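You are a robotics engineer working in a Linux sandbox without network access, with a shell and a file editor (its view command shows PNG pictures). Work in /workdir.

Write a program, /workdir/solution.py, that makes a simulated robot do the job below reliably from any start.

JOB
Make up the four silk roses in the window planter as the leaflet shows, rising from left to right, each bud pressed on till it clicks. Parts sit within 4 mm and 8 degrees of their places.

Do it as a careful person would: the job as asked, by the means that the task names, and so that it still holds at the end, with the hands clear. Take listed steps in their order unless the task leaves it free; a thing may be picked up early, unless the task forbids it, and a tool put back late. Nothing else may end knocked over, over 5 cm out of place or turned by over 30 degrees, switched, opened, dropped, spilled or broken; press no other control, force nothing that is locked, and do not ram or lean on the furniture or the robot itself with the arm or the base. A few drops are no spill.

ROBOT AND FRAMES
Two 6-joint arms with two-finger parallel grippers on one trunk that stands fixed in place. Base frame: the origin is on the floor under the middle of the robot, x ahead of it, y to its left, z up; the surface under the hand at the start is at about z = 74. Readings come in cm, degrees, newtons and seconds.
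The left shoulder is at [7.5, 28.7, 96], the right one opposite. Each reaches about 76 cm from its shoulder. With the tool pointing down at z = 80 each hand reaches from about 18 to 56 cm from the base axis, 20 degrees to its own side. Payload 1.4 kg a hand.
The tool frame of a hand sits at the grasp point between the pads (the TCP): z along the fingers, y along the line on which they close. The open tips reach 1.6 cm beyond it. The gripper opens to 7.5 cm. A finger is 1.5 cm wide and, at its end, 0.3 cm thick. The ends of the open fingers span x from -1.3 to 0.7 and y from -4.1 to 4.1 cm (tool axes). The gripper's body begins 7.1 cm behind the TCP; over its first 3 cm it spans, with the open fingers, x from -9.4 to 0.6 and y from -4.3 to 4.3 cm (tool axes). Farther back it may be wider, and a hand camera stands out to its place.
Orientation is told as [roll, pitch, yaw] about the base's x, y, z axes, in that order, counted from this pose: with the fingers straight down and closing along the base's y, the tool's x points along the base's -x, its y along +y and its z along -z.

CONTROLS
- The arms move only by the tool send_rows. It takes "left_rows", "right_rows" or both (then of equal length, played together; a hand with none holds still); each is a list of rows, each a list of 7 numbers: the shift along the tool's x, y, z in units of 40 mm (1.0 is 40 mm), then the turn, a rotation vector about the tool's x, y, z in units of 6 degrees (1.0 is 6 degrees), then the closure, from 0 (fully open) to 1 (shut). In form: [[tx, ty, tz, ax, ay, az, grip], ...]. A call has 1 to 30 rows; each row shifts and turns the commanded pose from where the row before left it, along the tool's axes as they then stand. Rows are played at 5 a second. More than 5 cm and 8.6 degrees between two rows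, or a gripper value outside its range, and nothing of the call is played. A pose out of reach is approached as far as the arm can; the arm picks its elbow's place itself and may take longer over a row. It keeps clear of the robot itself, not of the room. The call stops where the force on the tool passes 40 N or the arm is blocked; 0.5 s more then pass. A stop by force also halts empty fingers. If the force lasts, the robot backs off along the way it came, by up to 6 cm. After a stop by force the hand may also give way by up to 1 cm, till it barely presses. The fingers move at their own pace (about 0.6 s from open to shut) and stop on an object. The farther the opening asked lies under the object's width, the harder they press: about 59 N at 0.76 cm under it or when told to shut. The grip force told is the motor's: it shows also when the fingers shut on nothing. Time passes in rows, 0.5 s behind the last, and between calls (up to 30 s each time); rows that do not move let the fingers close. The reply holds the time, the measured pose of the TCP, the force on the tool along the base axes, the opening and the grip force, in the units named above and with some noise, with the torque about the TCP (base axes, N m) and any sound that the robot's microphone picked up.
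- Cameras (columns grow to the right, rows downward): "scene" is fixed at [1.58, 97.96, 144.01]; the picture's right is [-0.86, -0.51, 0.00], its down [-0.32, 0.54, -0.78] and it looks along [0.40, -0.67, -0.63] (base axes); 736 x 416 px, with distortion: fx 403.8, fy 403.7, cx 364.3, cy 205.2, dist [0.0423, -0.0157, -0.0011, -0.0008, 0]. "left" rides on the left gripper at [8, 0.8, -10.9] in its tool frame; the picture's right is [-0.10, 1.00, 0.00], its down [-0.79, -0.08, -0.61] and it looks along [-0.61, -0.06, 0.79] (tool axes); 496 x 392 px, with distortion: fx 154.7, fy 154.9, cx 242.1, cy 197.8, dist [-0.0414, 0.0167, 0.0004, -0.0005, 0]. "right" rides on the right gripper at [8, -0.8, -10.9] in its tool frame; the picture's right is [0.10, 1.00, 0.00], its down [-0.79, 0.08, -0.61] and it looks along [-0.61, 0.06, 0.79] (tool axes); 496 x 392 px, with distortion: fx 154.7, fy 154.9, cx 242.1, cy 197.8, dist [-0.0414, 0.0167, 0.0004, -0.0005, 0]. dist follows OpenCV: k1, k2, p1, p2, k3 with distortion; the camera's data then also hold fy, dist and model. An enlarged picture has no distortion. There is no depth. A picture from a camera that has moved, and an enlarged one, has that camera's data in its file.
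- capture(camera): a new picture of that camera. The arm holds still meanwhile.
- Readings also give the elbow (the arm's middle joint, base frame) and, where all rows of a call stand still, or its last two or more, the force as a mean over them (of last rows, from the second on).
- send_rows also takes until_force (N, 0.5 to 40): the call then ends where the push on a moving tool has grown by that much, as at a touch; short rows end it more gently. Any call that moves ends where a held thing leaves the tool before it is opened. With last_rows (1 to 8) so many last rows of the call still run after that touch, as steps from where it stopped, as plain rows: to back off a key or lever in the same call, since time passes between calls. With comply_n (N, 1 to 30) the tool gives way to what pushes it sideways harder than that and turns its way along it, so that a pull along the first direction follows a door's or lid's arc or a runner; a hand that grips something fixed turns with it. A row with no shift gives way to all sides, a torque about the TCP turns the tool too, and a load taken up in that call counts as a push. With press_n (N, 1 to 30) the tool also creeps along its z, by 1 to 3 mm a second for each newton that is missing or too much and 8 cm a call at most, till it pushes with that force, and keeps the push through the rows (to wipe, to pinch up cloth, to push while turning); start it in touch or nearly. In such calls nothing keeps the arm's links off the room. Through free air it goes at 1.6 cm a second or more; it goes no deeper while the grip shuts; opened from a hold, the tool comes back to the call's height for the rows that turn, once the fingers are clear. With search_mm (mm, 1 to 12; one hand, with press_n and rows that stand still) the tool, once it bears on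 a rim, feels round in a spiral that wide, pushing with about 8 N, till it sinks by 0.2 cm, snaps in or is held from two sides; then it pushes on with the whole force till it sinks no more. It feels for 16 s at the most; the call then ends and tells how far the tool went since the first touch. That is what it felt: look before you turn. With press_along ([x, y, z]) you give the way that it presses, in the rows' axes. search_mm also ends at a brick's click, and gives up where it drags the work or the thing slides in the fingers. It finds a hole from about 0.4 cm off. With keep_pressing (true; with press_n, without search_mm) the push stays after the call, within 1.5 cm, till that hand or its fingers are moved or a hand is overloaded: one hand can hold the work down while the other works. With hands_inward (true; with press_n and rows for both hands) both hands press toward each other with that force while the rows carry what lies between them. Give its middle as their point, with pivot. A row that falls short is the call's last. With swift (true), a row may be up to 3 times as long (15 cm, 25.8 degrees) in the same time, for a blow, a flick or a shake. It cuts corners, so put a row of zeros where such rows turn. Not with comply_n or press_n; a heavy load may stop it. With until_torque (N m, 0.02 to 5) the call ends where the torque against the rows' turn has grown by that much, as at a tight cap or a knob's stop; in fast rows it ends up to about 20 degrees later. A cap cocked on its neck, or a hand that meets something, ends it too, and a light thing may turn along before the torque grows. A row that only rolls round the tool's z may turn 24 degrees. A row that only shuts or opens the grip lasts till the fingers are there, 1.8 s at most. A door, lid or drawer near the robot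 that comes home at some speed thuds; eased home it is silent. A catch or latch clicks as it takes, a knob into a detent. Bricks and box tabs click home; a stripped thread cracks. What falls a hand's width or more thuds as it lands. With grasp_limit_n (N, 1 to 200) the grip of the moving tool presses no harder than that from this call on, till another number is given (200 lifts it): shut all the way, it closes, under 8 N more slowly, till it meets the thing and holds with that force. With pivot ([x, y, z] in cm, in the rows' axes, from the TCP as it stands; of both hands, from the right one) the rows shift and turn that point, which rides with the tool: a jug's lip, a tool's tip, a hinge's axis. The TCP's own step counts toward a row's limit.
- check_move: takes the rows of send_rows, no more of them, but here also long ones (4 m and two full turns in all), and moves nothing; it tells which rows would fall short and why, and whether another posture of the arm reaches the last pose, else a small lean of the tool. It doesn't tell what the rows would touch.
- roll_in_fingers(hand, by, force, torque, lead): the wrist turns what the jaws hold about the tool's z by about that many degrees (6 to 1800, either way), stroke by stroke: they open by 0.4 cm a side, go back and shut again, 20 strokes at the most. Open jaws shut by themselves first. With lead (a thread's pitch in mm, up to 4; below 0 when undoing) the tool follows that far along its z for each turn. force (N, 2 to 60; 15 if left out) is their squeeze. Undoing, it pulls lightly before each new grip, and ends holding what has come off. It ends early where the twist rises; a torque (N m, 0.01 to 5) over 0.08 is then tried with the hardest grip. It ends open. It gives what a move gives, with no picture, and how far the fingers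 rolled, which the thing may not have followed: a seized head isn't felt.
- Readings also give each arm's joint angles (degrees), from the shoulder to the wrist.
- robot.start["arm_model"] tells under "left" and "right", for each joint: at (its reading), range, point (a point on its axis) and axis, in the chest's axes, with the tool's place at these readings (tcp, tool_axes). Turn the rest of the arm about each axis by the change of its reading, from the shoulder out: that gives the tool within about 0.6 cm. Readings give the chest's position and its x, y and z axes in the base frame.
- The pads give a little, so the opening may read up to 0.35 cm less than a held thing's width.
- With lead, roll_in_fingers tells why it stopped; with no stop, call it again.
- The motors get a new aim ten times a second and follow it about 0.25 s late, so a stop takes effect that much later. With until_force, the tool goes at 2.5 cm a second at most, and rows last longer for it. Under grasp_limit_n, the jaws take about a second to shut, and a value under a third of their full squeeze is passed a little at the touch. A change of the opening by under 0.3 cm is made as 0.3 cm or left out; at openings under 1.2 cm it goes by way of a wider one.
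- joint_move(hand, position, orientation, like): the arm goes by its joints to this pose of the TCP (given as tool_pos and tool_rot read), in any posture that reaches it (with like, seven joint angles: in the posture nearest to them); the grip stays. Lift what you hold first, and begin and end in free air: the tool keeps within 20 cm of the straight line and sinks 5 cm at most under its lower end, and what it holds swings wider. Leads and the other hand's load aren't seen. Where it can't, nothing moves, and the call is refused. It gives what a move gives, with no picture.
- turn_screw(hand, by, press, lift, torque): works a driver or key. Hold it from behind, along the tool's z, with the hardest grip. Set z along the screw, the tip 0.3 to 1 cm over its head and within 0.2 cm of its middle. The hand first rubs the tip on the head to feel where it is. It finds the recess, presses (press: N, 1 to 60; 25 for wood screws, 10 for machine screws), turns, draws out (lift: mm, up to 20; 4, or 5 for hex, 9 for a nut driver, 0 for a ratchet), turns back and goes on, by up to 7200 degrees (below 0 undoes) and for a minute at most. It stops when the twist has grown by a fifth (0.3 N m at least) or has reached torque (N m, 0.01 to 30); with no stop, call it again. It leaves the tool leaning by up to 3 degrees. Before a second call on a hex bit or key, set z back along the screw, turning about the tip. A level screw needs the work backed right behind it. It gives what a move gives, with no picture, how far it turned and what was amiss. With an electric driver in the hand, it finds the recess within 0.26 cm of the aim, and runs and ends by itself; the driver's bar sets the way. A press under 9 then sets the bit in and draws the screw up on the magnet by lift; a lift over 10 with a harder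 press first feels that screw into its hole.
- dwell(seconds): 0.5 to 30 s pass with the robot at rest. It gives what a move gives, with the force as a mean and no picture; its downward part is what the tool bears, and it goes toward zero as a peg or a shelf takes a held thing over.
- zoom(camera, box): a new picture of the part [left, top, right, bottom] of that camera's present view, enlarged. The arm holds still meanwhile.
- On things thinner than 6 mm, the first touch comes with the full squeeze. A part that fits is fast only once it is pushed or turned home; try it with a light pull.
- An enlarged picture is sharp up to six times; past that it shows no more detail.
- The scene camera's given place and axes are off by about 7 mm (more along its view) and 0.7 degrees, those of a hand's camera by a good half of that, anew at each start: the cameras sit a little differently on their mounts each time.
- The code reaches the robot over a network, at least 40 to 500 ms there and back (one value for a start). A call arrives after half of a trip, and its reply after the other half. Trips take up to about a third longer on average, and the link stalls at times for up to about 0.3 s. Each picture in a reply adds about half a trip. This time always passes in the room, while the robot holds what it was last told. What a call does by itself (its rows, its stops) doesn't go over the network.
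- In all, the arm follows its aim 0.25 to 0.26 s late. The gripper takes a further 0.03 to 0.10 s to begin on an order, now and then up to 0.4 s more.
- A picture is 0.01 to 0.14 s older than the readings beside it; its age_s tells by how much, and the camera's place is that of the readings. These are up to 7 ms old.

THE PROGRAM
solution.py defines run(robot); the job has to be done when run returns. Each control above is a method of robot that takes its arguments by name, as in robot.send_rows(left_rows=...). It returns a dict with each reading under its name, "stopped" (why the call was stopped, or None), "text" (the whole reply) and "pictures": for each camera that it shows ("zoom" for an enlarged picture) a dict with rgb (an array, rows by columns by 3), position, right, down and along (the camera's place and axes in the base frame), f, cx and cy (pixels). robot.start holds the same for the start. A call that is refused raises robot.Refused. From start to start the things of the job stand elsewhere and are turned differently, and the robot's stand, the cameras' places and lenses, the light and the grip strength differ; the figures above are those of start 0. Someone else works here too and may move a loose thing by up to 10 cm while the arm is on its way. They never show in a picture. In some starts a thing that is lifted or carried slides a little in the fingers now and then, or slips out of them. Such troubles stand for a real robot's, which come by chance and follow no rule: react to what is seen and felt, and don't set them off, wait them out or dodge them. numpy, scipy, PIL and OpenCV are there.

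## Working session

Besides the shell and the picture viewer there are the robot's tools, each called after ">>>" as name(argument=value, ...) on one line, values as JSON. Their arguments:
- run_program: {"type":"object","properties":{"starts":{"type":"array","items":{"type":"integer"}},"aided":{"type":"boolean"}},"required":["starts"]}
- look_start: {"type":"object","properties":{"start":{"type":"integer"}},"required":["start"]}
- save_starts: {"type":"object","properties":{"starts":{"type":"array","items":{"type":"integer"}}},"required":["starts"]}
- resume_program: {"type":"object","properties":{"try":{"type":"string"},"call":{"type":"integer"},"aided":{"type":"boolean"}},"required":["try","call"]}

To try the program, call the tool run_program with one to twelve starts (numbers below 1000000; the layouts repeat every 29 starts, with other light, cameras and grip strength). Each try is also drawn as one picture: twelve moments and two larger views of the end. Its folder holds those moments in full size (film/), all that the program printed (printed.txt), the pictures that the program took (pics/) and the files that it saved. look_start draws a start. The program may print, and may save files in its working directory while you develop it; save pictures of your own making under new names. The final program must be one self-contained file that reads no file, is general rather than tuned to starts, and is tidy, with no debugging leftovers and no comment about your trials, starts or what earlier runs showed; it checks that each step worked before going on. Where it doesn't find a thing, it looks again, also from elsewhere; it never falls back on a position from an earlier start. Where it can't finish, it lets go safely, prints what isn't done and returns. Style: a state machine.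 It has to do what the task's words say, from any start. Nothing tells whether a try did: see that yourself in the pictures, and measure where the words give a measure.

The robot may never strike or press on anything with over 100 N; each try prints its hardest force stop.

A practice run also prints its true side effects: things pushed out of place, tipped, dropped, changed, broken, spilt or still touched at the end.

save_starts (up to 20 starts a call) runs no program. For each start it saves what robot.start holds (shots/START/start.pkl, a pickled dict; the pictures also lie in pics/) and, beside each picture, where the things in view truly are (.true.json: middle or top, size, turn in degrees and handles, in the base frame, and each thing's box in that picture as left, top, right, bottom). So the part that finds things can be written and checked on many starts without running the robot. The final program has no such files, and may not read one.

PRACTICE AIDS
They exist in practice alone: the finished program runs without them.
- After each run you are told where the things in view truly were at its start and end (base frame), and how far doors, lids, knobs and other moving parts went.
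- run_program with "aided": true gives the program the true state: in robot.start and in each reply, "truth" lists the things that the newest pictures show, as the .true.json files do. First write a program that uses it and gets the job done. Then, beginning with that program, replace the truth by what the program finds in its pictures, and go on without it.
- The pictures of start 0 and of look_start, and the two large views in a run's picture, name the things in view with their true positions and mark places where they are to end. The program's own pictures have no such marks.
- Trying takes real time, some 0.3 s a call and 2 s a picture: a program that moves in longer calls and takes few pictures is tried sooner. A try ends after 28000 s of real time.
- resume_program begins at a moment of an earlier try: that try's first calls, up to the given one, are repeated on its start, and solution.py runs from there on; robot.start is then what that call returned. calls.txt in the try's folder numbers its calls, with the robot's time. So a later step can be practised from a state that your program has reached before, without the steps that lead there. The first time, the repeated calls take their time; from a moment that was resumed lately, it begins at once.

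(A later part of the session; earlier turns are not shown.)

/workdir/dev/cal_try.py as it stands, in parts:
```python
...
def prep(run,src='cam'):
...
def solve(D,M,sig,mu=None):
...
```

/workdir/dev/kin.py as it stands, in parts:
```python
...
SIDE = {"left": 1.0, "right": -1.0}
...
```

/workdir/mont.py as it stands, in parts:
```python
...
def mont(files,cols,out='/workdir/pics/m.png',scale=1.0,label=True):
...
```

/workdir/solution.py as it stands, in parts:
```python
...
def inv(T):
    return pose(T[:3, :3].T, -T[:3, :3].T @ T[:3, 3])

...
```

```bash
cd /workdir/dev && cat > col.py <<'E'
from cal_try import *
sys.path.insert(0,'..');from mont import mont
ims=[]
for run in ('006_start0','006_start7','006_start11'):
    A=prep(run);D=[a for a in A if a['tag']=='s']
    for h in SIDE:
        px=[];ws=[]
        for d in D:
            if d['hand']!=h: continue
            c=d['pic'];H,W=c['rgb'].shape[:2];v,u=np.mgrid[:H,:W];r=np.dstack([(u-c['cx'])/c['f'],(v-c['cy'])/c['f'],u*0+1])@d['read'][:3,:3].T
            P=d['read'][:3,3]+r*((75-d['read'][2,3])/r[...,2:]);m=(r[...,2]<0)&(P[...,0]>20)&(P[...,0]<62)&(P[...,1]>-40)&(P[...,1]<75)
            if m.sum()<3000: continue
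            p=cv2.GaussianBlur(c['rgb'],(0,0),1)[m].astype(np.float32);ws.append(np.median(p,0));px.append(p)
        ws=np.array(ws);w=np.median(ws,0);print(run,h,w,'sd chroma',(ws/ws.mean(1,keepdims=True)).std(0),'bright',ws[:,1].min(),ws[:,1].max())
        p=np.concatenate(px)/w;hsv=cv2.cvtColor(p[None].astype(np.float32),cv2.COLOR_RGB2HSV)[0]
        hist=np.histogram2d(hsv[:,1],(hsv[:,0]+140)%360,[200,360],[[0,1],[0,360]])[0]
        im=np.dstack([np.tile((np.arange(360)-140)%360,(200,1)),np.tile(np.arange(200)[:,None]/200,(1,360)),np.clip(np.log1p(hist)/4,0,1)]).astype(np.float32)
        im=cv2.resize((cv2.cvtColor(im,cv2.COLOR_HSV2BGR)*255).astype(np.uint8)[:,:300],None,fx=2,fy=1)
        for hh in range(-120,160,20): cv2.putText(im,str(hh),((hh+140)*2,198),0,.3,(255,255,255));im[180:,(hh+140)*2]=128
        im[::20,::4]=128
        ims.append(im)
mont(ims,2)
E
python3 col.py
```

```text
006_start0 left [142.5 126.  108. ] sd chroma [0.04 0.01 0.03] bright 111.0 162.0
006_start0 right [155. 143. 126.] sd chroma [0.02 0.   0.02] bright 121.0 165.0
006_start7 left [132.5 121.  109. ] sd chroma [0.04 0.01 0.04] bright 90.0 155.0
006_start7 right [145. 143. 133.] sd chroma [0.02 0.01 0.01] bright 115.0 174.0
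006_start11 left [147.5 141.  131. ] sd chroma [0.04 0.01 0.03] bright 124.0 169.0
006_start11 right [157. 149. 135.] sd chroma [0.05 0.01 0.05] bright 101.0 174.0
```

View /workdir/pics/m.png

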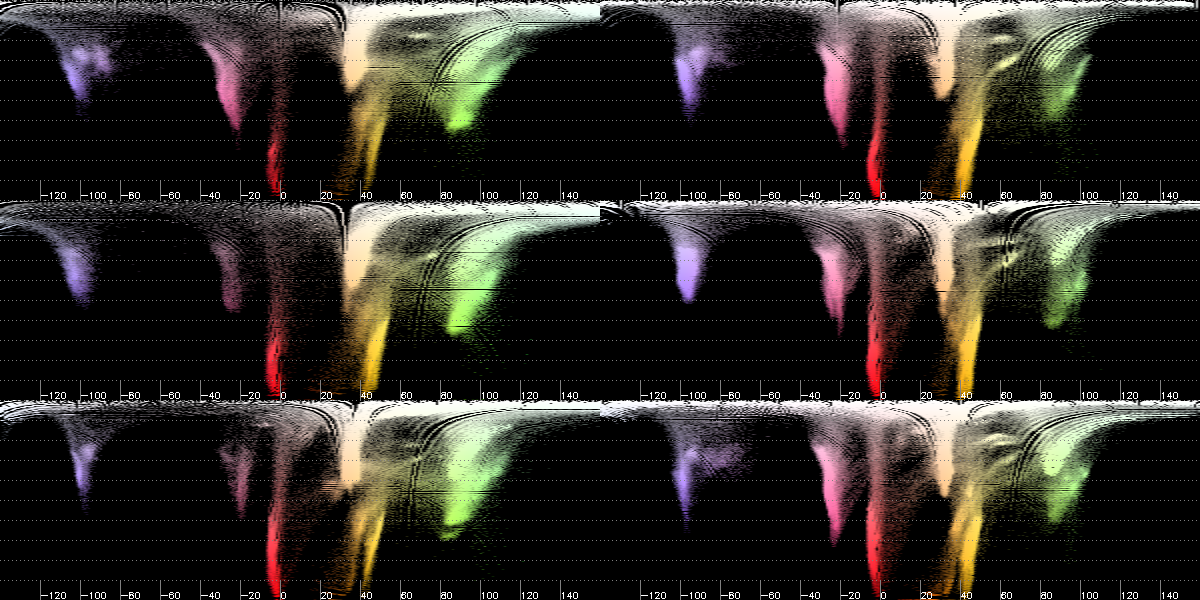

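```bash
mkdir -p /workdir/src && cd /workdir/src && cat > 00_head.py <<'E'
"""Makes up the planter of four silk roses with two arms.

The robot first calibrates its arms from its own pictures and maps the table. A state machine
then takes the parts in the leaflet's order (stems, sprigs, calyxes, petal rings, buds), sets each
in its place by sight and touch, and checks it before it goes on. Parts that lie the wrong way up,
or out of reach of the hand that fits them, are first set down and taken anew.

Lengths are in cm and angles in radians; poses are 4 x 4 matrices in the base frame.
"""
import itertools
from dataclasses import dataclass
from enum import Enum, auto

import cv2
import numpy as np
from scipy import ndimage
from scipy.spatial import cKDTree
from scipy.spatial.transform import Rotation

E
cat > 10_geom.py <<'E'
# ---------------------------------------------------------------------------------------------
# Geometry
# ---------------------------------------------------------------------------------------------

DEG = np.pi / 180
X, Y, Z = np.eye(3)
TABLE_Z = 74.0
TOOL_DOWN = np.diag([-1.0, 1.0, -1.0])


def norm(v):
    return np.linalg.norm(v, axis=-1)


def unit(v):
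    return np.asarray(v, float) / (norm(v)[..., None] + 1e-12)


def angle_between(a, b):
    return np.arccos(np.clip((unit(a) * unit(b)).sum(-1), -1, 1))


def wrapped(angle):
    return (angle + np.pi) % (2 * np.pi) - np.pi


def rot(vector):
    return cv2.Rodrigues(np.asarray(vector, float))[0]


def rotvec(R):
    return Rotation.from_matrix(R).as_rotvec()


def about(axis, angle):
    """Rotation about coordinate axis 0, 1 or 2, for one angle or an array of them."""
    i, j = (axis + 1) % 3, (axis + 2) % 3
    R = np.zeros(np.shape(angle) + (3, 3))
    R[..., axis, axis] = 1
    R[..., i, i] = R[..., j, j] = np.cos(angle)
    R[..., j, i] = np.sin(angle)
    R[..., i, j] = -R[..., j, i]
    return R


def swing(a, b):
    """The smallest rotation that takes direction a to direction b."""
    axis = np.cross(a, b)
    if norm(axis) < 1e-9:
        axis = np.cross(a, [0.6, 0.8, 0.1])
    return rot(unit(axis) * angle_between(a, b))


def pose(R, p):
    T = np.zeros(np.broadcast_shapes(np.shape(R)[:-2], np.shape(p)[:-1]) + (4, 4))
    T[..., :3, :3], T[..., :3, 3], T[..., 3, 3] = R, p, 1
    return T


def inverse(T):
    R = T[..., :3, :3].swapaxes(-1, -2)
    return pose(R, -(R @ T[..., :3, 3:])[..., 0])


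def shifted(T, by):
    return pose(T[..., :3, :3], T[..., :3, 3] + by)


def transform(T, points):
    """Points (one, or n x 3) carried by one pose or by each of a stack of poses."""
    points = np.asarray(points, float)
    if points.ndim == 1:
        return T[..., :3, :3] @ points + T[..., :3, 3]
    return points @ T[..., :3, :3].swapaxes(-1, -2) + T[..., None, :3, 3]


def straight(A, B, step=1.0, turn=5 * DEG):
    """Poses along the straight way from A to B, without A."""
    shift, spin = B[:3, 3] - A[:3, 3], rotvec(A[:3, :3].T @ B[:3, :3])
    n = int(max(norm(shift) / step, norm(spin) / turn)) + 1
    return np.array([pose(A[:3, :3] @ rot(spin * s), A[:3, 3] + shift * s)
                     for s in np.arange(1, n + 1) / n])


def lattice(low, high, step):
    """Points that fill a box, faces included."""
    axes = [np.linspace(a, b, int(np.ceil((b - a) / step - 1e-9)) + 1) for a, b in zip(low, high)]
    return np.stack(np.meshgrid(*axes, indexing="ij"), -1).reshape(-1, 3)


def corners(low, high):
    return np.array(list(itertools.product(*zip(low, high))), float)


def lathe(profile, sides=32):
    """Circles about z, from (radius, height) pairs."""
    a = np.arange(sides) * 2 * np.pi / sides
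    return np.concatenate([np.c_[r * np.cos(a), r * np.sin(a), np.full(sides, z)] for r, z in profile])


# ---------------------------------------------------------------------------------------------
# The arms: kinematics, and the errors between the motors' readings and the true hand
# ---------------------------------------------------------------------------------------------

SHOULDER = {"left": np.array([6.0, 30.0, 96.0]), "right": np.array([6.0, -30.0, 96.0])}
UPPER_ARM, FOREARM, FOREARM_BEND, WRIST_LINK, SHOULDER_LINK = 26.4, 25.23, 13.76 * DEG, 7.4, 2.0
WRIST_TO_TCP = np.array([4.4, 0.0, 16.63])
# Joints: azimuth, shoulder, elbow, wrist pitch, wrist swing, roll.
JOINT_LOW = np.array([-140, -88, 20, -88, -88, -118]) * DEG
JOINT_HIGH = np.array([140, 118, 175, 88, 88, 118]) * DEG
JOINT_USUAL = np.array([0, 10, 90, 60, 0, 0]) * DEG
CAMERA_MOUNT = {"left": pose(rot(np.array([-28.41, -31.38, 91.83]) * DEG), [8.0, 0.79, -11.03]),
                "right": pose(rot(np.array([-30.54, -27.74, 81.17]) * DEG), [8.0, -0.79, -10.9])}


def link_frames(side, q):
    """Poses at the shoulder, the elbow, the wrist's two pivots and the TCP."""
    q = np.moveaxis(q, -1, 0)
    R = about(2, q[0])
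    shoulder = pose(R @ about(1, q[1]), SHOULDER[side] + R[..., 0] * SHOULDER_LINK)
    elbow = shoulder @ pose(about(1, q[2] - FOREARM_BEND), UPPER_ARM * Z)
    pitch = elbow @ pose(about(1, q[3] + FOREARM_BEND), FOREARM * Z)
    wrist = pitch @ pose(about(0, q[4]) @ about(2, q[5]), WRIST_LINK * Z)
    return shoulder, elbow, pitch, wrist, wrist @ pose(np.eye(3), WRIST_TO_TCP)


def forward(side, q):
    return link_frames(side, q)[-1]


def joints_for(side, T):
    """Joint angles for TCP poses; the elbow comes out straight where a pose is out of reach."""
    R = T[..., :3, :3]
    w = T[..., :3, 3] - R @ WRIST_TO_TCP - SHOULDER[side]
    azimuth = np.arctan2(w[..., 1], w[..., 0])
    M = about(2, -azimuth) @ R
    pitch = np.arctan2(M[..., 0, 2], M[..., 2, 2]) % (2 * np.pi)
    out = norm(w[..., :2]) - SHOULDER_LINK - WRIST_LINK * np.sin(pitch)
    up = w[..., 2] - WRIST_LINK * np.cos(pitch)
    c = np.clip((out ** 2 + up ** 2 - UPPER_ARM ** 2 - FOREARM ** 2) / (2 * UPPER_ARM * FOREARM), -1, 1)
    bend = np.arccos(c)
    shoulder = np.arctan2(out, up) - np.arctan2(FOREARM * np.sin(bend), UPPER_ARM + FOREARM * c)
    elbow = bend + FOREARM_BEND
    return np.stack([azimuth, shoulder, elbow, pitch - shoulder - elbow,
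                     -np.arcsin(np.clip(M[..., 1, 2], -1, 1)), np.arctan2(M[..., 1, 0], M[..., 1, 1])], -1)


def gravity_torques(side, q):
    """Rough torques (N m) of the links' weights about the joints."""
    shoulder, elbow, pitch, wrist, _ = link_frames(side, q)
    joints = [(shoulder, 1), (elbow, 1), (pitch, 1), (pitch @ pose(np.eye(3), WRIST_LINK * Z), 0), (wrist, 2)]
    weights = [(13.7, transform(shoulder, UPPER_ARM / 2 * Z)), (9.8, transform(elbow, FOREARM / 2 * Z)),
               (4.6, transform(pitch, WRIST_LINK / 2 * Z)), (3.9, transform(wrist, 2 * Z)),
               (6.9, transform(wrist, [-0.5, 0, 8]))]
    torques = np.zeros(np.shape(q))
    for j, (frame, axis) in enumerate(joints):
        moment = sum(newtons * (centre - frame[..., :3, 3]) for newtons, centre in weights[j:])
        torques[..., j + 1] = (np.cross(Z, moment) * frame[..., :3, axis]).sum(-1) / 100
    return torques


class ArmModel:
    """Where the hand and its camera truly are, given the joint angles that the motors read."""

    # Six terms each: joint offsets, sag per N m, play, gain, and the camera's turn and shift.
    USUAL = np.r_[np.zeros(6), np.array([0, 0.04, 0.1, 0.25, 0.3, 0]) * DEG,
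                  np.array([0, 0, 0, 0.15, 0.15, 0.25]) * DEG, np.zeros(12)]
    SPREAD = np.r_[np.array([1, 0.7, 0.7, 3, 3, 3]) * DEG, np.array([1e-3, 0.04, 0.1, 0.3, 0.5, 1e-3]) * DEG,
                   np.array([1e-3, 0.03, 1e-3, 0.1, 0.15, 0.15]) * DEG, [0.002, 0.003, 0.003, 0.005, 0.008, 0.003],
                   np.full(3, 0.35 * DEG), np.full(3, 0.35)]

    def __init__(self, side):
        self.side = side
        self.errors = self.USUAL.copy()
        self.lift = 0.0                  # shift that brings the table to TABLE_Z
        self.fingers = np.eye(4)         # the TCP as the camera shows it, in the modelled TCP's frame
        self.white = np.ones(3)          # the table's colour in this hand's camera

    def true_joints(self, q):
        offset, sag, play, gain = self.errors[:24].reshape(4, 6)
        load = gravity_torques(self.side, q)
        return q + offset + sag * load + play * np.tanh(load / 0.05) + gain * (q - JOINT_USUAL)

    def flange(self, q):
        return shifted(forward(self.side, self.true_joints(q)), self.lift * Z)

    def mount(self):
        return CAMERA_MOUNT[self.side] @ pose(rot(self.errors[24:27]), self.errors[27:])

    def tool(self, q):
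        return self.flange(q) @ self.fingers

    def camera(self, q):
        return self.flange(q) @ self.mount()

    def camera_in_tool(self):
        return inverse(self.fingers) @ self.mount()

    def joints(self, T):
        """The readings at which the hand is truly at T."""
        goal = joints_for(self.side, shifted(T @ inverse(self.fingers), -self.lift * Z))
        q = goal - self.errors[:6]
        for _ in range(2):
            q = q + goal - self.true_joints(q)
        return q

    def slack(self, T):
        """Angle left to the nearest joint limit at true poses T; negative where out of reach."""
        true = joints_for(self.side, T @ inverse(self.fingers))
        q = true - self.errors[:6]
        return np.minimum(np.minimum(q - JOINT_LOW, JOINT_HIGH - q).min(-1), true[..., 2] - JOINT_LOW[2])


E
cat > 20_view.py <<'E'
# ---------------------------------------------------------------------------------------------
# Pictures
# ---------------------------------------------------------------------------------------------

FULL_OPEN = 7.5
# Sections through a finger: tool z, its x from and to, its thickness.
FINGER_SECTIONS = np.array([(1.6, -0.6, 0.6, 0.25), (0.0, -1.9, 0.6, 0.6), (-2.5, -4.0, 0.6, 1.4),
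                            (-5.0, -7.0, 0.6, 2.9), (-7.1, -9.4, 0.6, 3.6)])
PLAIN, GREEN, YELLOW, PINK, RED, VIOLET, WOOD, PALE, HIDDEN = range(9)
# Hue from and to (degrees), saturation from and to, once the table has been made grey.
COLOUR_RANGES = {WOOD: (18, 40, 0.24, 0.62), PALE: (50, 76, 0.14, 0.42), YELLOW: (39, 58, 0.42, 1.01),
                 GREEN: (72, 160, 0.2, 1.01), PINK: (-50, -11, 0.22, 1.01), RED: (-11, 10, 0.5, 1.01),
                 VIOLET: (-130, -60, 0.17, 1.01)}


def gripper_pieces(opening):
    """The fingers and the gripper's body as convex pieces in the tool frame."""
    pieces = [corners([-9.4, -6.0, -10.0], [0.6, 6.0, -7.1]), corners([-7.5, -3.1, -15.0], [-1.4, 3.1, -10.0])]
    for sign in (-1, 1):
        sections = [[(x, sign * (opening / 2 + y), z) for x in (x0, x1) for y in (0, thick)]
                    for z, x0, x1, thick in FINGER_SECTIONS]
        pieces += [np.array(a + b) for a, b in zip(sections, sections[1:])]
    return pieces


def camera_pose(picture):
    u, _, v = np.linalg.svd(np.array([picture["right"], picture["down"], picture["along"]]).T)
    return pose(u @ v, picture["position"])


class View:
    """An enlarged picture from a hand's camera."""

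    def __init__(self, model, picture, opening):
        self.model, self.opening = model, opening
        self.rgb = np.ascontiguousarray(picture["rgb"], np.uint8)
        self.f, self.centre = picture["f"], np.array([picture["cx"], picture["cy"]])
        self.size = np.array(self.rgb.shape[1::-1])
        self.q = joints_for(model.side, camera_pose(picture) @ inverse(CAMERA_MOUNT[model.side]))
        self.refresh()

    def refresh(self):
        """Works out the camera's pose and each pixel's colour class from the arm's present model."""
        self.T = self.model.camera(self.q)
        self.eye, self.tool = self.T[:3, 3], self.model.tool(self.q)
        balanced = cv2.GaussianBlur(self.rgb.astype(np.float32), (0, 0), 0.8) / self.model.white.astype(np.float32)
        hue, saturation, value = cv2.split(cv2.cvtColor(balanced, cv2.COLOR_RGB2HSV))
        hue = (hue + 180) % 360 - 180
        self.labels = np.zeros(hue.shape, np.uint8)
        for colour, (h0, h1, s0, s1) in COLOUR_RANGES.items():
            self.labels[(hue >= h0) & (hue < h1) & (saturation >= s0) & (saturation < s1)] = colour
        self.labels[(hue >= 26) & (hue < 40) & (saturation >= 0.62)] = YELLOW
        self.labels[saturation * value < 6] = PLAIN
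        gripper = self.silhouette([transform(self.tool, p) for p in gripper_pieces(self.opening)])
        margin = 2 * int(self.f / 200) + 3
        self.labels[cv2.dilate(gripper, np.ones((margin, margin))) > 0] = HIDDEN

    def project(self, points):
        """Pixels of points; those behind the camera come out far off the picture."""
        local = (points - self.eye) @ self.T[:3, :3]
        return local[..., :2] / np.maximum(local[..., 2:], 0.05) * self.f + self.centre

    def depth(self, points):
        return (points - self.eye) @ self.T[:3, 2]

    def rays(self, pixels):
        flat = (np.asarray(pixels, float) - self.centre) / self.f
        return unit(np.concatenate([flat, np.ones(flat.shape[:-1] + (1,))], -1) @ self.T[:3, :3].T)

    def on_level(self, pixels, z):
        rays = self.rays(pixels)
        return self.eye + rays * (z - self.eye[2]) / np.minimum(rays[..., 2:], -1e-3)

    def contains(self, pixels, margin=0):
        return ((pixels >= margin) & (pixels <= self.size - 1 - margin)).all(-1)

    def lookup(self, image, pixels, outside):
        column, row = np.moveaxis(np.clip(np.rint(pixels), 0, self.size - 1).astype(int), -1, 0)
        return np.where(self.contains(pixels), image[row, column], outside)

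    def label_at(self, points):
        return self.lookup(self.labels, self.project(points), HIDDEN)

    def silhouette(self, pieces):
        mask = np.zeros(self.size[::-1], np.uint8)
        for piece in pieces:
            if self.depth(piece).max() > 1:
                pixels = np.rint(np.clip(self.project(piece), -2e4, 2e4) * 8).astype(np.int32)
                cv2.fillConvexPoly(mask, cv2.convexHull(pixels), 1, shift=3)
        return mask


E
cat > 30_calib.py <<'E'
# ---------------------------------------------------------------------------------------------
# Calibration
# ---------------------------------------------------------------------------------------------

WORK_LOW, WORK_HIGH = np.array([14.0, -54.0]), np.array([76.0, 90.0])


def balance_white(model, views):
    spots = lattice([22, -35, TABLE_Z], [58, 70, TABLE_Z], 1.0)
    colours = []
    for view in views:
        column, row = np.rint(view.project(spots[view.label_at(spots) != HIDDEN])).astype(int).T
        colours.append(view.rgb[row, column] + 1.0)
    colours = np.concatenate(colours)
    bright = colours[colours[:, 2] > np.percentile(colours[:, 2], 35)]
    model.white = np.median(bright / bright.mean(1, keepdims=True), axis=0)


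def keypoints(view):
    """Two sets of (rays in the camera's frame, descriptors): of the picture, and of it seen from above."""
    sift = cv2.SIFT_create(nfeatures=600, contrastThreshold=0.008, enable_precise_upscale=True)
    grey = cv2.GaussianBlur(cv2.cvtColor(view.rgb, cv2.COLOR_RGB2GRAY), (0, 0), 0.7)
    usable = cv2.erode((view.labels != HIDDEN).astype(np.uint8), np.ones((41, 41)))
    usable = cv2.erode(usable, np.ones((13, 13)), borderValue=0)
    side, scale = 600, 0.12
    square = corners([0, 0], [side, side])
    local = (np.c_[(square - side / 2) * scale, np.full(4, TABLE_Z - view.eye[2])]) @ view.T[:3, :3]
    to_camera = np.linalg.lstsq(np.c_[square, np.ones(4)], local, rcond=None)[0].T
    K = np.array([[view.f, 0, view.centre[0]], [0, view.f, view.centre[1]], [0, 0, 1]])
    flags = cv2.INTER_LINEAR | cv2.WARP_INVERSE_MAP
    above = cv2.warpPerspective(grey, K @ to_camera, (side, side), flags=flags, borderMode=cv2.BORDER_REPLICATE)
    above_usable = cv2.warpPerspective(usable, K @ to_camera, (side, side), flags=flags)
    sets = []
    for image, mask, to_ray in ((grey, usable, np.linalg.inv(K)), (above, above_usable, to_camera)):
        found = [k for k in sift.detect(image, mask) if k.size < 14 and to_ray[2] @ [*k.pt, 1] > 0]
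        if image is above:
            found = list({k.pt: k for k in found}.values())
            for k in found:
                k.angle = 0
        if len(found) < 3:
            sets.append(None)
            continue
        found, descriptors = sift.compute(image, found)
        rays = unit(np.array([[*k.pt, 1] for k in found]) @ to_ray.T)
        sets.append((rays, np.sqrt(descriptors / descriptors.sum(1, keepdims=True))))
    return sets


def match_views(views):
    """Rows of (view, other view, ray in the one, ray in the other) for spots seen in both."""
    sets = [keypoints(view) for view in views]
    rows = []
    for i, j in itertools.combinations(range(len(views)), 2):
        if norm(views[i].eye - views[j].eye) < 3:
            continue
        for a, b in zip(sets[i], sets[j]):
            if a and b:
                distance = np.sqrt(np.maximum(2 - 2 * a[1] @ b[1].T, 0))
                nearest = distance.argmin(1)
                best, second = np.partition(distance, 1, axis=1)[:, :2].T
                mutual = distance.argmin(0)[nearest] == np.arange(len(nearest))
                good = np.flatnonzero(mutual & (best < 0.75 * second) & (best < 0.4))
                rows += [np.r_[i, j, a[0][k], b[0][nearest[k]]] for k in good]
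    return np.array(rows)


def intersect_matches(views, matches):
    """For each match the angle by which its two rays miss each other, and where they come closest."""
    cameras = np.zeros((len(views), 4, 4))
    for model in {view.model for view in views}:
        own = [i for i, view in enumerate(views) if view.model is model]
        cameras[own] = model.camera(np.array([views[i].q for i in own]))
    A, B = cameras[matches[:, 0].astype(int)], cameras[matches[:, 1].astype(int)]
    a = np.einsum("nij,nj->ni", A[:, :3, :3], matches[:, 2:5])
    b = np.einsum("nij,nj->ni", B[:, :3, :3], matches[:, 5:])
    base, across = B[:, :3, 3] - A[:, :3, 3], np.cross(a, b)
    miss = (base * across).sum(1) / np.hypot(norm(np.cross(base, a)), norm(np.cross(base, b)))
    reach = (np.cross(base, b) * across).sum(1) / (norm(across) ** 2 + 1e-12)
    return miss, A[:, :3, 3] + a * reach[:, None], reach


def calibrate_arms(models, views):
    """Fits the arms' errors so that the pictures agree. Returns how many matches agree for each arm."""
    matches = match_views(views)
    usual, spread = np.tile(ArmModel.USUAL, len(models)), np.tile(ArmModel.SPREAD, len(models))

    def misses(errors):
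        for model, own in zip(models, np.split(errors, len(models))):
            model.errors = own
        return intersect_matches(views, matches)

    errors = usual.copy()
    for step in range(24):
        noise = max(0.0014, 0.06 * 0.7 ** step)
        miss, _, reach = misses(errors)
        if step % 8 == 0:
            keep = (abs(miss) < 6 * noise) & ((reach > 8) | (step == 0))
            matches, miss = matches[keep], miss[keep]
            J = np.array([(misses(errors + nudge)[0] - miss) / 1e-5 for nudge in np.eye(len(errors)) * 1e-5]).T
        weight = 0.4 / (noise * (1 + (miss / noise / 2) ** 2)) ** 2
        errors = errors - np.linalg.solve(J.T @ (J * weight[:, None]) + np.diag(spread ** -2.0),
                                          J.T @ (weight * miss) + (errors - usual) / spread ** 2)
    miss, points, _ = misses(errors)
    agree = abs(miss) < 0.004
    for view in views:
        view.refresh()
    return matches[agree], points[agree], miss[agree]


E
cd .. && cat > build.sh <<'E'
#!/bin/bash
# usage: build.sh [extra dev files]  -> dev/core.py (library) and solution.py
cd /workdir; cat src/*.py > dev/core.py
cat dev/core.py "$@" > solution.py
E
chmod +x build.sh; cat src/*.py > dev/core.py; cd dev; cat > t_cal.py <<'E'
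from core import *
import pickle,sys,time
np.set_printoptions(precision=2,suppress=True,linewidth=220)
for run in sys.argv[1:]:
    A=pickle.load(open(f'../runs/{run}/data.pkl','rb'))
    models={h:ArmModel(h) for h in SHOULDER}
    V=[View(models[d['hand']],d['pic'],7.5) for d in A if d['tag']=='s']
    t=time.time()
    for h,m in models.items(): balance_white(m,[v for v in V if v.model is m])
    M,P,miss=calibrate_arms(list(models.values()),V)
    print(run,time.time()-t,len(M),np.median(abs(miss))*310)
    print(np.bincount(M[:,:2].astype(int).ravel()))
    for m in models.values(): print(m.errors[:6]/DEG,m.errors[7:11]/DEG,m.errors[15:18]/DEG,m.errors[18:24]*100,m.errors[24:27]/DEG,m.errors[27:],m.white)
    ok=(P[:,0]>18)&(P[:,0]<58)
    print(np.histogram(P[ok,2],np.arange(72.95,76.5,.1))[0], 'floor',np.median(P[abs(P[:,2])<8,2]))
    pickle.dump({h:(m.errors,m.white) for h,m in models.items()},open(f'cal_{run}.pkl','wb'))
E
python3 t_cal.py 006_start0 006_start7 006_start11
```

```text
006_start0 10.6941978931427 2797 0.23082195886692553
[336  59  93   5 217  22 130 123 124  73  10  75 211 162 202 118  88 201  72 150 100  39  88  50 146  35  24  78   4  36  77 188 392  99 314  67  13  70 119  78  49 264  69 275  82 247  23  44  10  43]
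[ 0.74  0.29 -0.61  0.14  2.97 -0.41] [0.02 0.12 0.3  1.18] [0.14 0.13 0.28] [-0.31 -0.07 -0.29 -0.04  0.22 -0.11] [-0.2  -0.24 -0.22] [0.1  0.18 0.13] [1.1  1.02 0.89]
[-0.09 -0.09  0.02  0.28  0.25 -0.91] [0.05 0.03 0.08 0.15] [0.08 0.13 0.35] [ 0.05  0.08  0.04 -0.39 -0.41 -0.22] [ 0.31  0.   -0.04] [0.08 0.49 0.02] [1.09 1.02 0.89]
[ 7  7 11  9 14 19 35 58 61 68 41 44 41 24 20 14 20 22 34 37 37 34 31 24 13 16 19 11 16 23 13  9 10  6 10] floor 1.7010907100377324
006_start7 11.639950037002563 2804 0.22494972930135126
[216  55  84   2 184  16 112 131  46  54   2 132 217 217 204 118  96 214  94 129 122  84 104  60 107  21  19  63   1  41  70 114 349 108 244  85  18  76 110  58  60 387  71 381 167 248   9  33  18  57]
[ 1.6   1.14 -0.6   2.23 -0.89  1.66] [0.04 0.08 0.66 0.73] [0.13 0.14 0.35] [-0.16 -0.15  0.37  0.54 -0.47 -0.1 ] [0.07 0.24 0.11] [ 0.37 -0.23 -0.49] [1.05 1.02 0.93]
[ 2.06  1.   -0.53 -1.64  1.23 -1.04] [ 0.03 -0.01  0.1  -0.24] [0.01 0.39 0.49] [ 0.01 -0.09 -0.09 -0.68  0.21 -0.32] [0.48 0.36 0.15] [0.39 0.16 0.33] [1.03 1.02 0.95]
[58 67 64 78 55 36 39 32 25 26 34 29 54 28 43 43 27 18 25 16 20 18 24 17 11 10  8  7  8 12  3  8  6  9  3] floor -1.0659930313688832
006_start11 10.455674886703491 4472 0.18275318289753498
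[630  31  53   3 102   1  42 134  11  23  86 196 625 129 389  75  73 638  92 509  88  74  74  44 136  24  19 259   6  44 177 285 557  83 228  34 217  47 370  36  63 553 476 404  82 515  23  26  63  95]
[ 0.3  -0.5   0.01 -5.03 -0.8  -0.17] [0.03 0.3  0.06 0.9 ] [0.13 0.26 0.39] [-0.49 -0.02 -0.46 -0.27  0.14 -0.04] [ 0.27 -0.08 -0.02] [-0.15 -0.12  0.45] [1.04 1.02 0.95]
[ 0.15  0.25 -0.35 -4.77 -0.89  4.96] [ 0.02  0.19 -0.11  0.03] [0.02 0.21 0.49] [-0.05 -0.05 -0.63 -0.86 -0.79 -0.28] [-0.07 -0.07  0.01] [0.09 0.12 0.1 ] [1.06 1.01 0.92]
[21 46 54 46 55 42 47 34 26 15 30 44 37 40 41 30 27 53 35 36 23 15 18 18 15 19 11  7 12  8  5  6  5 10  7] floor 5.642187087724665
```

```bash
cd /workdir/dev; cat > dl.py <<'E'
from core import *
import pickle,sys,time,json,glob
sys.path.insert(0,'..');from mont import mont
np.set_printoptions(precision=2,suppress=True,linewidth=220)
def load(run):
    A=pickle.load(open(f'../runs/{run}/data.pkl','rb'))
    models={h:ArmModel(h) for h in SHOULDER}
    for h,(e,w) in pickle.load(open(f'cal_{run}.pkl','rb')).items(): models[h].errors=e;models[h].white=w
    V=[View(models[d['hand']],d['pic'],7.5) for d in A]
    for v,d in zip(V,A): v.tag=d['tag'];v.r=d['r']
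    return models,V
def truth(s):
    seen={}
    for f in sorted(glob.glob(f'/workdir/shots/{s%29}/pics/*.true.json')):
        for t in json.load(open(f))['things']: seen[(t['name'],tuple(t['centre']))]=t
    return [seen[k] for k in sorted(seen)]
def tri(obs):
    A=np.zeros((3,3));b=np.zeros(3)
    for v,p in obs:
        d=v.rays(p);M=np.eye(3)-np.outer(d,d);A+=M;b+=M@v.eye
    x=np.linalg.solve(A,b);return x,np.array([norm(np.cross(x-v.eye,v.rays(p))) for v,p in obs])
E
cat > t_lm.py <<'E'
from dl import *
for run in sys.argv[1:]:
    models,V=load(run);V=[v for v in V if v.tag=='s'];print(run)
    L=[]
    for t in truth(int(run.split('start')[1])):
        c=np.array(t['centre'])
        if t['name']=='rose calyx' and t['tilt']<3: L.append(('calyx',c,GREEN,1.1))
        if t['name']=='window planter':
            for k in (-1.5,-.5,.5,1.5): L.append(('sock',c+about(2,t['yaw']*DEG)@[k*7.5,0,2.5],YELLOW,.7))
    for n,c,col,r in L:
      out=''
      for h in SHOULDER:
        obs=[]
        for v in V:
            if v.model.side!=h or v.label_at(c)==HIDDEN or not v.contains(v.project(c),20): continue
            k,lab,st,ce=cv2.connectedComponentsWithStats(cv2.morphologyEx((v.labels==col).astype(np.uint8),cv2.MORPH_CLOSE,np.ones((5,5))))
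            s=v.f/v.depth(c);d=norm(ce-v.project(c))/s;d[0]=99;d[(st[:,4]<.5*(r*s)**2)|(st[:,4]>9*(r*s)**2)]=99;i=d.argmin()
            if d[i]<2.5: obs.append((v,st[i,:2]+st[i,2:4]/2-.5 if n=='sock' else ce[i]))
        if len(obs)>2:
            x,e=tri(obs);x,e=tri([o for o,k in zip(obs,e) if k<=np.percentile(e,80)]);out+=f' {h} {len(obs)} {x-c} res {np.median(e):.2f}'
      print('  ',n,c,out)
E
python3 t_lm.py 006_start7 006_start11
```

```text
006_start7
   calyx [26.9  7.5 74.8]  left 4 [-0.6  0.4 -0.6] res 0.08 right 6 [-0.63  0.43 -0.54] res 0.03
   calyx [38.2 22.5 74.8]  left 7 [-0.92  1.24 -0.83] res 0.03 right 4 [-0.95  1.37 -1.08] res 0.02
   sock [47.01 34.34 79.  ] 
   sock [47.27 26.85 79.  ]  left 4 [-1.06  1.76 -1.33] res 0.01
   sock [47.53 19.35 79.  ]  left 4 [-0.74  1.18 -1.38] res 0.02 right 3 [-0.88  1.07 -1.23] res 0.01
   sock [47.79 11.86 79.  ]  left 5 [-0.46  0.64 -1.4 ] res 0.04 right 5 [-0.56  0.53 -1.25] res 0.05
006_start11
   calyx [21.6  2.4 74.8]  right 4 [ 1.27  0.46 -0.09] res 0.01
   calyx [30.4 16.2 74.8]  left 5 [ 1.35  0.59 -0.25] res 0.05 right 5 [ 1.34  0.65 -0.34] res 0.05
   calyx [54.4 11.2 74.8]  left 6 [ 1.28  0.47 -0.83] res 0.05 right 7 [ 1.25  0.48 -0.78] res 0.04
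   calyx [55.1 21.4 74.8]  left 5 [ 1.05  0.64 -0.83] res 0.03 right 6 [ 1.11  0.75 -0.91] res 0.05
   sock [38.81 -3.63 79.  ]  left 4 [ 1.58 -0.29 -1.19] res 0.05 right 8 [ 1.32 -0.2  -0.56] res 0.13
   sock [39.2   3.86 79.  ]  left 4 [ 1.53  0.21 -1.12] res 0.08 right 6 [ 1.43  0.24 -0.74] res 0.03
   sock [39.6  11.34 79.  ]  left 6 [ 1.44  0.66 -0.82] res 0.05 right 5 [ 1.44  0.66 -0.66] res 0.01
   sock [39.99 18.83 79.  ]  left 5 [ 1.47  1.16 -0.85] res 0.04 right 5 [ 1.43  1.18 -0.7 ] res 0.05
```

```bash
cd /workdir/dev; cat > t_ext.py <<'E'
from dl import *
import core
from scipy.optimize import least_squares
def flange(self,q):
    e=self.errors[30:];q=np.moveaxis(self.true_joints(q),-1,0)
    T=pose(rot(e[15:18])@about(2,q[0]),SHOULDER[self.side]+e[:3])@pose(about(1,q[1]),[2+e[3],e[4],0])@pose(about(1,q[2]-FOREARM_BEND),[0,0,UPPER_ARM+e[5]])@pose(rot([e[8],0,e[9]])@about(1,q[3]+FOREARM_BEND),[0,0,FOREARM+e[6]])
    return T@pose(rot([0,0,e[10]])@about(0,q[4]),[0,0,WRIST_LINK+e[7]])@pose(rot([0,e[11],0])@about(2,q[5]),[e[12],e[13],0])@pose(np.eye(3),WRIST_TO_TCP)
ArmModel.mount=lambda s:CAMERA_MOUNT[s.side]@pose(rot(s.errors[24:27]),s.errors[27:30])
of=ArmModel.flange
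for run in sys.argv[1:]:
    ArmModel.flange=of
    models,V=load(run);V=[v for v in V if v.tag=='s'];print(run)
    L=[];O=[]
    for t in truth(int(run.split('start')[1])):
        c=np.array(t['centre'])
        if t['name']=='rose calyx' and t['tilt']<3: L.append(('calyx',c+[0,0,.15],GREEN,1.1))
        if t['name']=='window planter' and not run.endswith('t0'):
            for k in (-1.5,-.5,.5,1.5): L.append(('sock',c+about(2,t['yaw']*DEG)@[k*8,0,2.5],YELLOW,.7))
    for n,c,col,r in L:
        for v in V:
            if v.label_at(c)==HIDDEN or not v.contains(v.project(c),20): continue
            k,lab,st,ce=cv2.connectedComponentsWithStats(cv2.morphologyEx((v.labels==col).astype(np.uint8),cv2.MORPH_CLOSE,np.ones((5,5))))
            s=v.f/v.depth(c);d=norm(ce-v.project(c))/s;d[0]=99;d[(st[:,4]<.5*(r*s)**2)|(st[:,4]>9*(r*s)**2)]=99;i=d.argmin()
            if d[i]<2.5: O.append((v,c,unit(np.r_[((st[i,:2]+st[i,2:4]/2-.5 if n=='sock' else ce[i])-v.centre)/v.f,1])))
    M=match_views(V);miss,_,reach=intersect_matches(V,M);M=M[(abs(miss)<.006)&(reach>8)]
    ArmModel.flange=flange
    ms=list(models.values());e0=[m.errors.copy() for m in ms];z=1e-4
    for name,ex in (('base',[1.5]*3+[z]*15),('rad',[z,z,1.5,1.5,1.5]+[z]*13),('all',[1.5]*5+[.5]*3+[DEG]*4+[1,1,z]+[.5*DEG]*2+[z])):
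        mu=np.tile(np.r_[ArmModel.USUAL,np.zeros(18)],2);sg=np.tile(np.r_[ArmModel.SPREAD,ex],2)
        def f(y):
            x=mu+y*sg
            for m,e in zip(ms,np.split(x,2)): m.errors=e
            r=intersect_matches(V,M)[0]/.001;rs=[]
            for m in ms:
                o=[a for a in O if a[0].model is m];T=m.camera(np.array([a[0].q for a in o]))
                rs.append(np.cross(np.array([a[1] for a in o])-T[:,:3,3],np.einsum('nij,nj->ni',T[:,:3,:3],np.array([a[2] for a in o]))).ravel())
            f.r=r;f.l=np.concatenate(rs);r=np.r_[r,f.l/.07]
            return np.r_[r/(1+r*r/4)**.35*.7,y]
        s=least_squares(f,(np.concatenate([np.r_[e,np.zeros(18)] for e in e0])-mu)/sg,max_nfev=25);f(s.x)
        print(name,round(s.cost),'prior',round((s.x**2).sum()),np.median(abs(f.r)).round(3),np.median(abs(f.l)).round(3))
        if name!='rad':
          for m in ms: e=m.errors;print('  ',e[:6]/DEG,e[7:11]/DEG,e[15:18]/DEG,e[18:24]*100,e[27:30],'base',e[30:33],*(('\n       ',e[33:38],e[38:42]/DEG,e[42:44],e[45:47]/DEG) if name=='all' else ()))
E
python3 t_ext.py 006_start7 006_start11 006_start0
```

```text
006_start7
base 1162 prior 49 0.81 0.046
   [ 0.04  0.76 -0.32  2.63 -0.9   1.71] [0.04 0.02 0.52 1.04] [0.18 0.1  0.47] [-0.19 -0.04  0.22  0.12 -0.03 -0.12] [ 0.41 -0.1  -0.59] base [ 1.3  -0.36  0.75]
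   [ 0.45  1.03 -0.27 -1.69  1.24 -1.03] [ 0.01 -0.02  0.08 -0.31] [-0.    0.4   0.57] [-0.01 -0.13 -0.38 -0.87  0.22 -0.32] [0.38 0.18 0.34] base [-0.49 -0.1   1.2 ]
rad 1438 prior 64 0.829 0.557
all 1086 prior 38 0.721 0.032
   [-0.27  0.7  -0.62  2.27 -1.28  1.74] [0.04 0.11 0.43 0.43] [0.25 0.12 0.28] [ 0.02 -0.13  0.19  0.03 -0.53 -0.07] [ 0.41 -0.04 -0.56] base [ 1.2  -0.24  0.33] 
        [-0.22  0.12 -0.09 -0.03  0.14] [-0.08 -0.3  -0.01  0.23] [-0.11 -0.1 ] [ 0.06 -0.91]
   [ 0.42  0.71 -0.   -2.08  1.26 -0.98] [ 0.04  0.03  0.32 -0.05] [0.02 0.34 0.5 ] [ 0.06 -0.01  0.   -0.43 -0.19 -0.25] [0.44 0.09 0.49] base [-0.89  0.04  0.69] 
        [ 0.33 -0.13 -0.14 -0.23  0.02] [0.04 0.18 0.03 0.01] [ 0.03 -0.06] [ 0.22 -1.21]
006_start11
base 1352 prior 59 0.62 0.062
   [-0.17  0.08 -0.6  -4.8  -0.81 -0.18] [0.03 0.25 0.08 0.83] [0.15 0.3  0.49] [-0.54  0.02 -0.01 -0.07  0.32 -0.07] [-0.15 -0.19  0.39] base [-1.49 -0.03  0.97]
   [-0.14  0.39 -0.97 -4.6  -0.88  4.97] [ 0.02  0.22 -0.15 -0.15] [0.01 0.17 0.58] [-0.05  0.04 -0.37 -0.81 -1.1  -0.29] [0.1  0.04 0.08] base [-1.78 -0.54  0.9 ]
rad 1733 prior 89 0.62 0.457
all 1208 prior 56 0.525 0.04
   [ 0.05 -0.69 -0.46 -4.76 -1.3  -0.3 ] [ 0.05  0.3  -0.16  0.73] [0.11 0.24 0.27] [-0.32  0.02 -0.02 -0.29  0.56 -0.08] [-0.11 -0.09  0.37] base [-1.75 -0.01  0.2 ] 
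        [ 0.22  0.11 -0.01 -0.06  0.11] [-0.   -0.44  0.29  0.17] [ 0.14 -0.23] [-0.31 -0.78]
   [ 0.01 -0.3  -1.   -4.54 -0.68  4.99] [ 0.08  0.27  0.15 -0.25] [-0.08  0.18  0.47] [-0.05  0.13  0.36 -0.11 -1.09 -0.26] [0.14 0.03 0.05] base [-2.07 -0.41  0.52] 
        [ 0.17 -0.08 -0.28 -0.18  0.13] [-0.03  0.16  0.11  0.02] [-0.23  0.06] [-0.4  -1.25]
006_start0
base 1022 prior 28 0.798 0.083
   [ 1.33  0.07 -0.8   0.49  2.96 -0.43] [0.03 0.12 0.17 1.65] [0.12 0.09 0.24] [-0.28 -0.02 -0.22 -0.18  0.73 -0.07] [0.08 0.23 0.08] base [ 0.15  0.01 -0.05]
   [ 0.55 -0.04 -0.06 -0.02  0.23 -0.91] [0.05 0.08 0.16 0.  ] [0.04 0.09 0.32] [ 0.1  -0.    0.02 -0.17 -0.67 -0.2 ] [0.09 0.49 0.04] base [ 0.75 -0.1   0.37]
rad 1070 prior 27 0.796 0.148
all 946 prior 23 0.689 0.063
   [ 1.05  0.06 -1.1   0.05  2.74 -0.39] [0.04 0.19 0.1  1.02] [0.14 0.06 0.2 ] [-0.08 -0.13 -0.13  0.05  0.37 -0.05] [0.1 0.3 0. ] base [ 0.06 -0.02 -0.25] 
        [-0.06  0.07 -0.08 -0.12  0.01] [-0.21 -0.19 -0.03  0.15] [0.06 0.02] [ 0.14 -0.42]
   [ 0.43 -0.02 -0.42 -0.11  0.24 -0.89] [0.05 0.16 0.33 0.22] [0.04 0.12 0.38] [ 0.12 -0.05  0.06 -0.04 -0.45 -0.23] [0.12 0.43 0.06] base [ 0.39 -0.13  0.04] 
        [-0.29  0.05 -0.07  0.12  0.28] [-0.12  0.05  0.01  0.06] [-0.19 -0.06] [ 0.24 -0.85]
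```

```bash
cd /workdir && python3 - <<'E'
s=open('src/10_geom.py').read()
a=s.index("def link_frames");b=s.index("def joints_for")
s=s[:a]+'''def link_frames(side, q, flaws=np.tile(np.eye(4), (5, 1, 1))):
    """Poses at the shoulder, the elbow, the wrist's two pivots and the TCP."""
    q = np.moveaxis(q, -1, 0)
    base = pose(np.eye(3), SHOULDER[side]) @ flaws[0] @ pose(about(2, q[0]), np.zeros(3))
    shoulder = base @ flaws[1] @ pose(about(1, q[1]), SHOULDER_LINK * X)
    elbow = shoulder @ pose(about(1, q[2] - FOREARM_BEND), UPPER_ARM * Z) @ flaws[2]
    pitch = elbow @ pose(about(1, q[3] + FOREARM_BEND), FOREARM * Z) @ flaws[3]
    wrist = pitch @ pose(about(0, q[4]), WRIST_LINK * Z) @ flaws[4] @ pose(about(2, q[5]), np.zeros(3))
    return shoulder, elbow, pitch, wrist, wrist @ pose(np.eye(3), WRIST_TO_TCP)


def forward(side, q):
    return link_frames(side, q)[-1]


'''+s[b:]
a=s.index("class ArmModel")
s=s[:a]+'''class ArmModel:
    """Where the hand and its camera truly are, given the joint angles that the motors read."""

    # Rows of six: the joints' offsets, sag per N m, play and gain; then turn and shift of the camera,
    # of the arm's base and of its four links.
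    USUAL = np.r_[np.zeros(6), np.array([0, 0.04, 0.12, 0.22, 0.35, 0]) * DEG,
                  np.array([0, 0, 0, 0.12, 0.15, 0.3]) * DEG, np.zeros(42)]
    SPREAD = np.r_[np.array([0.5, 0.6, 0.6, 3, 3, 3]) * DEG, np.array([1e-3, 0.03, 0.08, 0.2, 0.4, 1e-3]) * DEG,
                   np.array([1e-3, 0.03, 1e-3, 0.08, 0.12, 0.15]) * DEG, [0.002, 0.002, 0.003, 0.003, 0.006, 0.002],
                   np.repeat([0.35 * DEG, 0.35, 0.3 * DEG, 1.0] + [0.12 * DEG, 0.06] * 4, 3)]

    def __init__(self, side):
        self.side = side
        self.fingers = np.eye(4)         # the TCP as the camera shows it, in the modelled TCP's frame
        self.white = np.ones(3)          # the table's colour in this hand's camera
        self.set_errors(self.USUAL)

    def set_errors(self, errors):
        self.errors = errors
        camera, *self.flaws = [pose(rot(row[:3]), row[3:]) for row in errors[24:].reshape(-1, 6)]
        self.mount = CAMERA_MOUNT[self.side] @ camera

    def move_world(self, T):
        """Carries everything that this model tells along by the rigid motion T."""
        base = pose(np.eye(3), SHOULDER[self.side])
        flaw = inverse(base) @ T @ base @ self.flaws[0]
        self.set_errors(np.r_[self.errors[:30], rotvec(flaw[:3, :3]), flaw[:3, 3], self.errors[36:]])

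    def flange(self, q):
        offset, sag, play, gain = self.errors[:24].reshape(4, 6)
        load = gravity_torques(self.side, q)
        true = q + offset + sag * load + play * np.tanh(load / 0.05) + gain * (q - JOINT_USUAL)
        return link_frames(self.side, true, self.flaws)[-1]

    def tool(self, q):
        return self.flange(q) @ self.fingers

    def camera(self, q):
        return self.flange(q) @ self.mount

    def camera_in_tool(self):
        return inverse(self.fingers) @ self.mount

    def posture(self, T):
        """The arm's true joint angles, roughly, with the hand truly at T."""
        return joints_for(self.side, shifted(T, -self.flaws[0][:3, 3]))

    def joints(self, T):
        """The readings at which the hand is truly at T."""
        goal = self.posture(T)
        q = goal - self.errors[:6]
        for _ in range(3):
            q = q + goal - self.posture(self.tool(q))
        return q

    def slack(self, T):
        """Angle left to the nearest joint limit at true poses T; negative where out of reach."""
        true = self.posture(T)
        q = true - self.errors[:6]
        return np.minimum(np.minimum(q - JOINT_LOW, JOINT_HIGH - q).min(-1), true[..., 2] - JOINT_LOW[2])


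'''
s=s.replace("[-140, -88, 20,","[-140, -88, 32,")
open('src/10_geom.py','w').write(s)
s=open('src/30_calib.py').read()
a=s.index("def calibrate_arms")
s=s[:a]+'''def calibrate_arms(models, views):
    """Fits the arms' errors so that the pictures agree. Returns how many matches agree for each arm."""
    matches = match_views(views)
    usual, spread = np.tile(ArmModel.USUAL, len(models)), np.tile(ArmModel.SPREAD, len(models))

    def residuals(errors):
        """The rays' misses, then how far each hand is from its reading in an ordinary posture."""
        for model, own in zip(models, np.split(errors, len(models))):
            model.set_errors(own)
        off = [(m.flange(JOINT_USUAL) - forward(m.side, JOINT_USUAL))[:3, 3] for m in models]
        return np.concatenate([intersect_matches(views, matches)[0], *off])

    errors = usual
    for step in range(24):
        noise = max(0.0012, 0.06 * 0.7 ** step)
        r = residuals(errors)
        if step % 8 == 0:
            miss, reach = intersect_matches(views, matches)
            matches = matches[(abs(miss) < 6 * noise) & ((reach > 8) | (step == 0))]
            _, pair, count = np.unique(matches[:, :2], axis=0, return_inverse=True, return_counts=True)
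            share = 1 / (1 + count[pair] / 15)
            r = residuals(errors)
            J = np.array([(residuals(errors + nudge) - r) / 1e-5 for nudge in np.eye(len(errors)) * 1e-5]).T
        weight = np.r_[share / (noise * (1 + (r[:len(share)] / noise / 2) ** 2)) ** 2,
                       np.full(3 * len(models), 0.4 ** -2)]
        errors = errors - np.linalg.solve(J.T @ (J * weight[:, None]) + np.diag(spread ** -2.0),
                                          J.T @ (weight * r) + (errors - usual) / spread ** 2)
    agree = matches[abs(residuals(errors)[:len(matches)]) < 0.003, :2].astype(int).ravel()
    for view in views:
        view.refresh()
    return [sum(views[i].model is model for i in agree) for model in models]


'''
s=s.replace("return miss, A[:, :3, 3] + a * reach[:, None], reach","return miss, reach").replace("and where they come closest","and how far off they meet")
open('src/30_calib.py','w').write(s)
E
./build.sh; cd dev; sed -i 's/models\[h\].errors=e;/models[h].set_errors(e);/' dl.py; sed -i 's/k\*7.5/k*8/' t_lm.py; cat > t_cal.py <<'E'
from dl import *
for run in sys.argv[1:]:
    A=pickle.load(open(f'../runs/{run}/data.pkl','rb'))
    models={h:ArmModel(h) for h in SHOULDER}
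    V=[View(models[d['hand']],d['pic'],7.5) for d in A if d['tag']=='s']
    t=time.time()
    for h,m in models.items(): balance_white(m,[v for v in V if v.model is m])
    print(run,calibrate_arms(list(models.values()),V),time.time()-t)
    pickle.dump({h:(m.errors,m.white) for h,m in models.items()},open(f'cal_{run}.pkl','wb'))
E
python3 t_cal.py 006_start0 006_start7 006_start11;python3 t_lm.py 006_start0 006_start7 006_start11
```

```text
006_start0 [2559, 2753] 9.100148916244507
006_start7 [2527, 2751] 8.953372478485107
006_start11 [3996, 4632] 7.889425754547119
006_start0
   calyx [22.7 -9.7 74.8]  right 6 [-0.39  0.18  0.38] res 0.10
   calyx [24.8 14.8 74.8]  left 4 [0.13 0.32 0.28] res 0.01 right 5 [0.1  0.32 0.22] res 0.04
   calyx [29.1 44.3 74.8]  left 8 [0.15 0.2  0.21] res 0.03
   calyx [57.4  8.  74.8]  left 6 [ 0.01 -0.28 -0.14] res 0.05 right 6 [-0.06 -0.27 -0.08] res 0.06
   sock [47.41 37.2  79.  ]  left 6 [ 0.09 -0.04 -0.29] res 0.02
   sock [47.27 29.2  79.  ]  left 7 [ 0.   0.  -0.2] res 0.03 right 3 [ 0.11  0.05 -0.32] res 0.03
   sock [47.13 21.2  79.  ]  left 6 [ 0.05  0.01 -0.31] res 0.05 right 3 [ 0.05  0.03 -0.32] res 0.02
   sock [46.99 13.2  79.  ]  left 5 [ 0.02 -0.03 -0.3 ] res 0.03 right 5 [-0.03  0.06 -0.31] res 0.01
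006_start7
   calyx [26.9  7.5 74.8]  left 4 [-0.39 -0.12  0.24] res 0.03 right 6 [-0.37 -0.1   0.1 ] res 0.01
   calyx [38.2 22.5 74.8]  left 7 [-0.25  0.25 -0.06] res 0.02 right 4 [-0.22  0.35 -0.29] res 0.02
   sock [46.98 35.09 79.  ]  left 7 [-0.31  0.22 -0.63] res 0.02
   sock [47.26 27.1  79.  ]  left 7 [-0.3  0.2 -0.6] res 0.02
   sock [47.54 19.1  79.  ]  left 5 [-0.23  0.16 -0.66] res 0.02 right 4 [-0.34  0.06 -0.54] res 0.03
   sock [47.82 11.11 79.  ]  left 5 [-0.21  0.15 -0.71] res 0.04 right 5 [-0.3   0.07 -0.67] res 0.05
006_start11
   calyx [21.6  2.4 74.8]  right 4 [-0.15  0.08 -0.23] res 0.03
   calyx [30.4 16.2 74.8]  left 5 [ 0.08  0.26 -0.22] res 0.05 right 5 [ 0.09  0.29 -0.49] res 0.06
   calyx [54.4 11.2 74.8]  left 6 [ 0.15 -0.02 -0.88] res 0.03 right 7 [ 0.23  0.01 -0.93] res 0.03
   calyx [55.1 21.4 74.8]  left 5 [-0.02  0.18 -0.83] res 0.02 right 5 [ 0.06  0.3  -0.95] res 0.05
   sock [38.77 -4.38 79.  ]  left 4 [ 0.22  0.04 -1.1 ] res 0.05 right 6 [ 0.16  0.03 -0.92] res 0.04
   sock [39.19  3.61 79.  ]  left 4 [ 0.21  0.01 -1.02] res 0.04 right 7 [ 0.18  0.02 -0.87] res 0.01
   sock [39.61 11.59 79.  ]  left 6 [ 0.2   0.06 -0.87] res 0.03 right 5 [ 0.23  0.06 -0.82] res 0.02
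   sock [40.03 19.58 79.  ]  left 6 [ 0.25  0.03 -0.87] res 0.03 right 4 [ 0.26  0.18 -0.93] res 0.02
```

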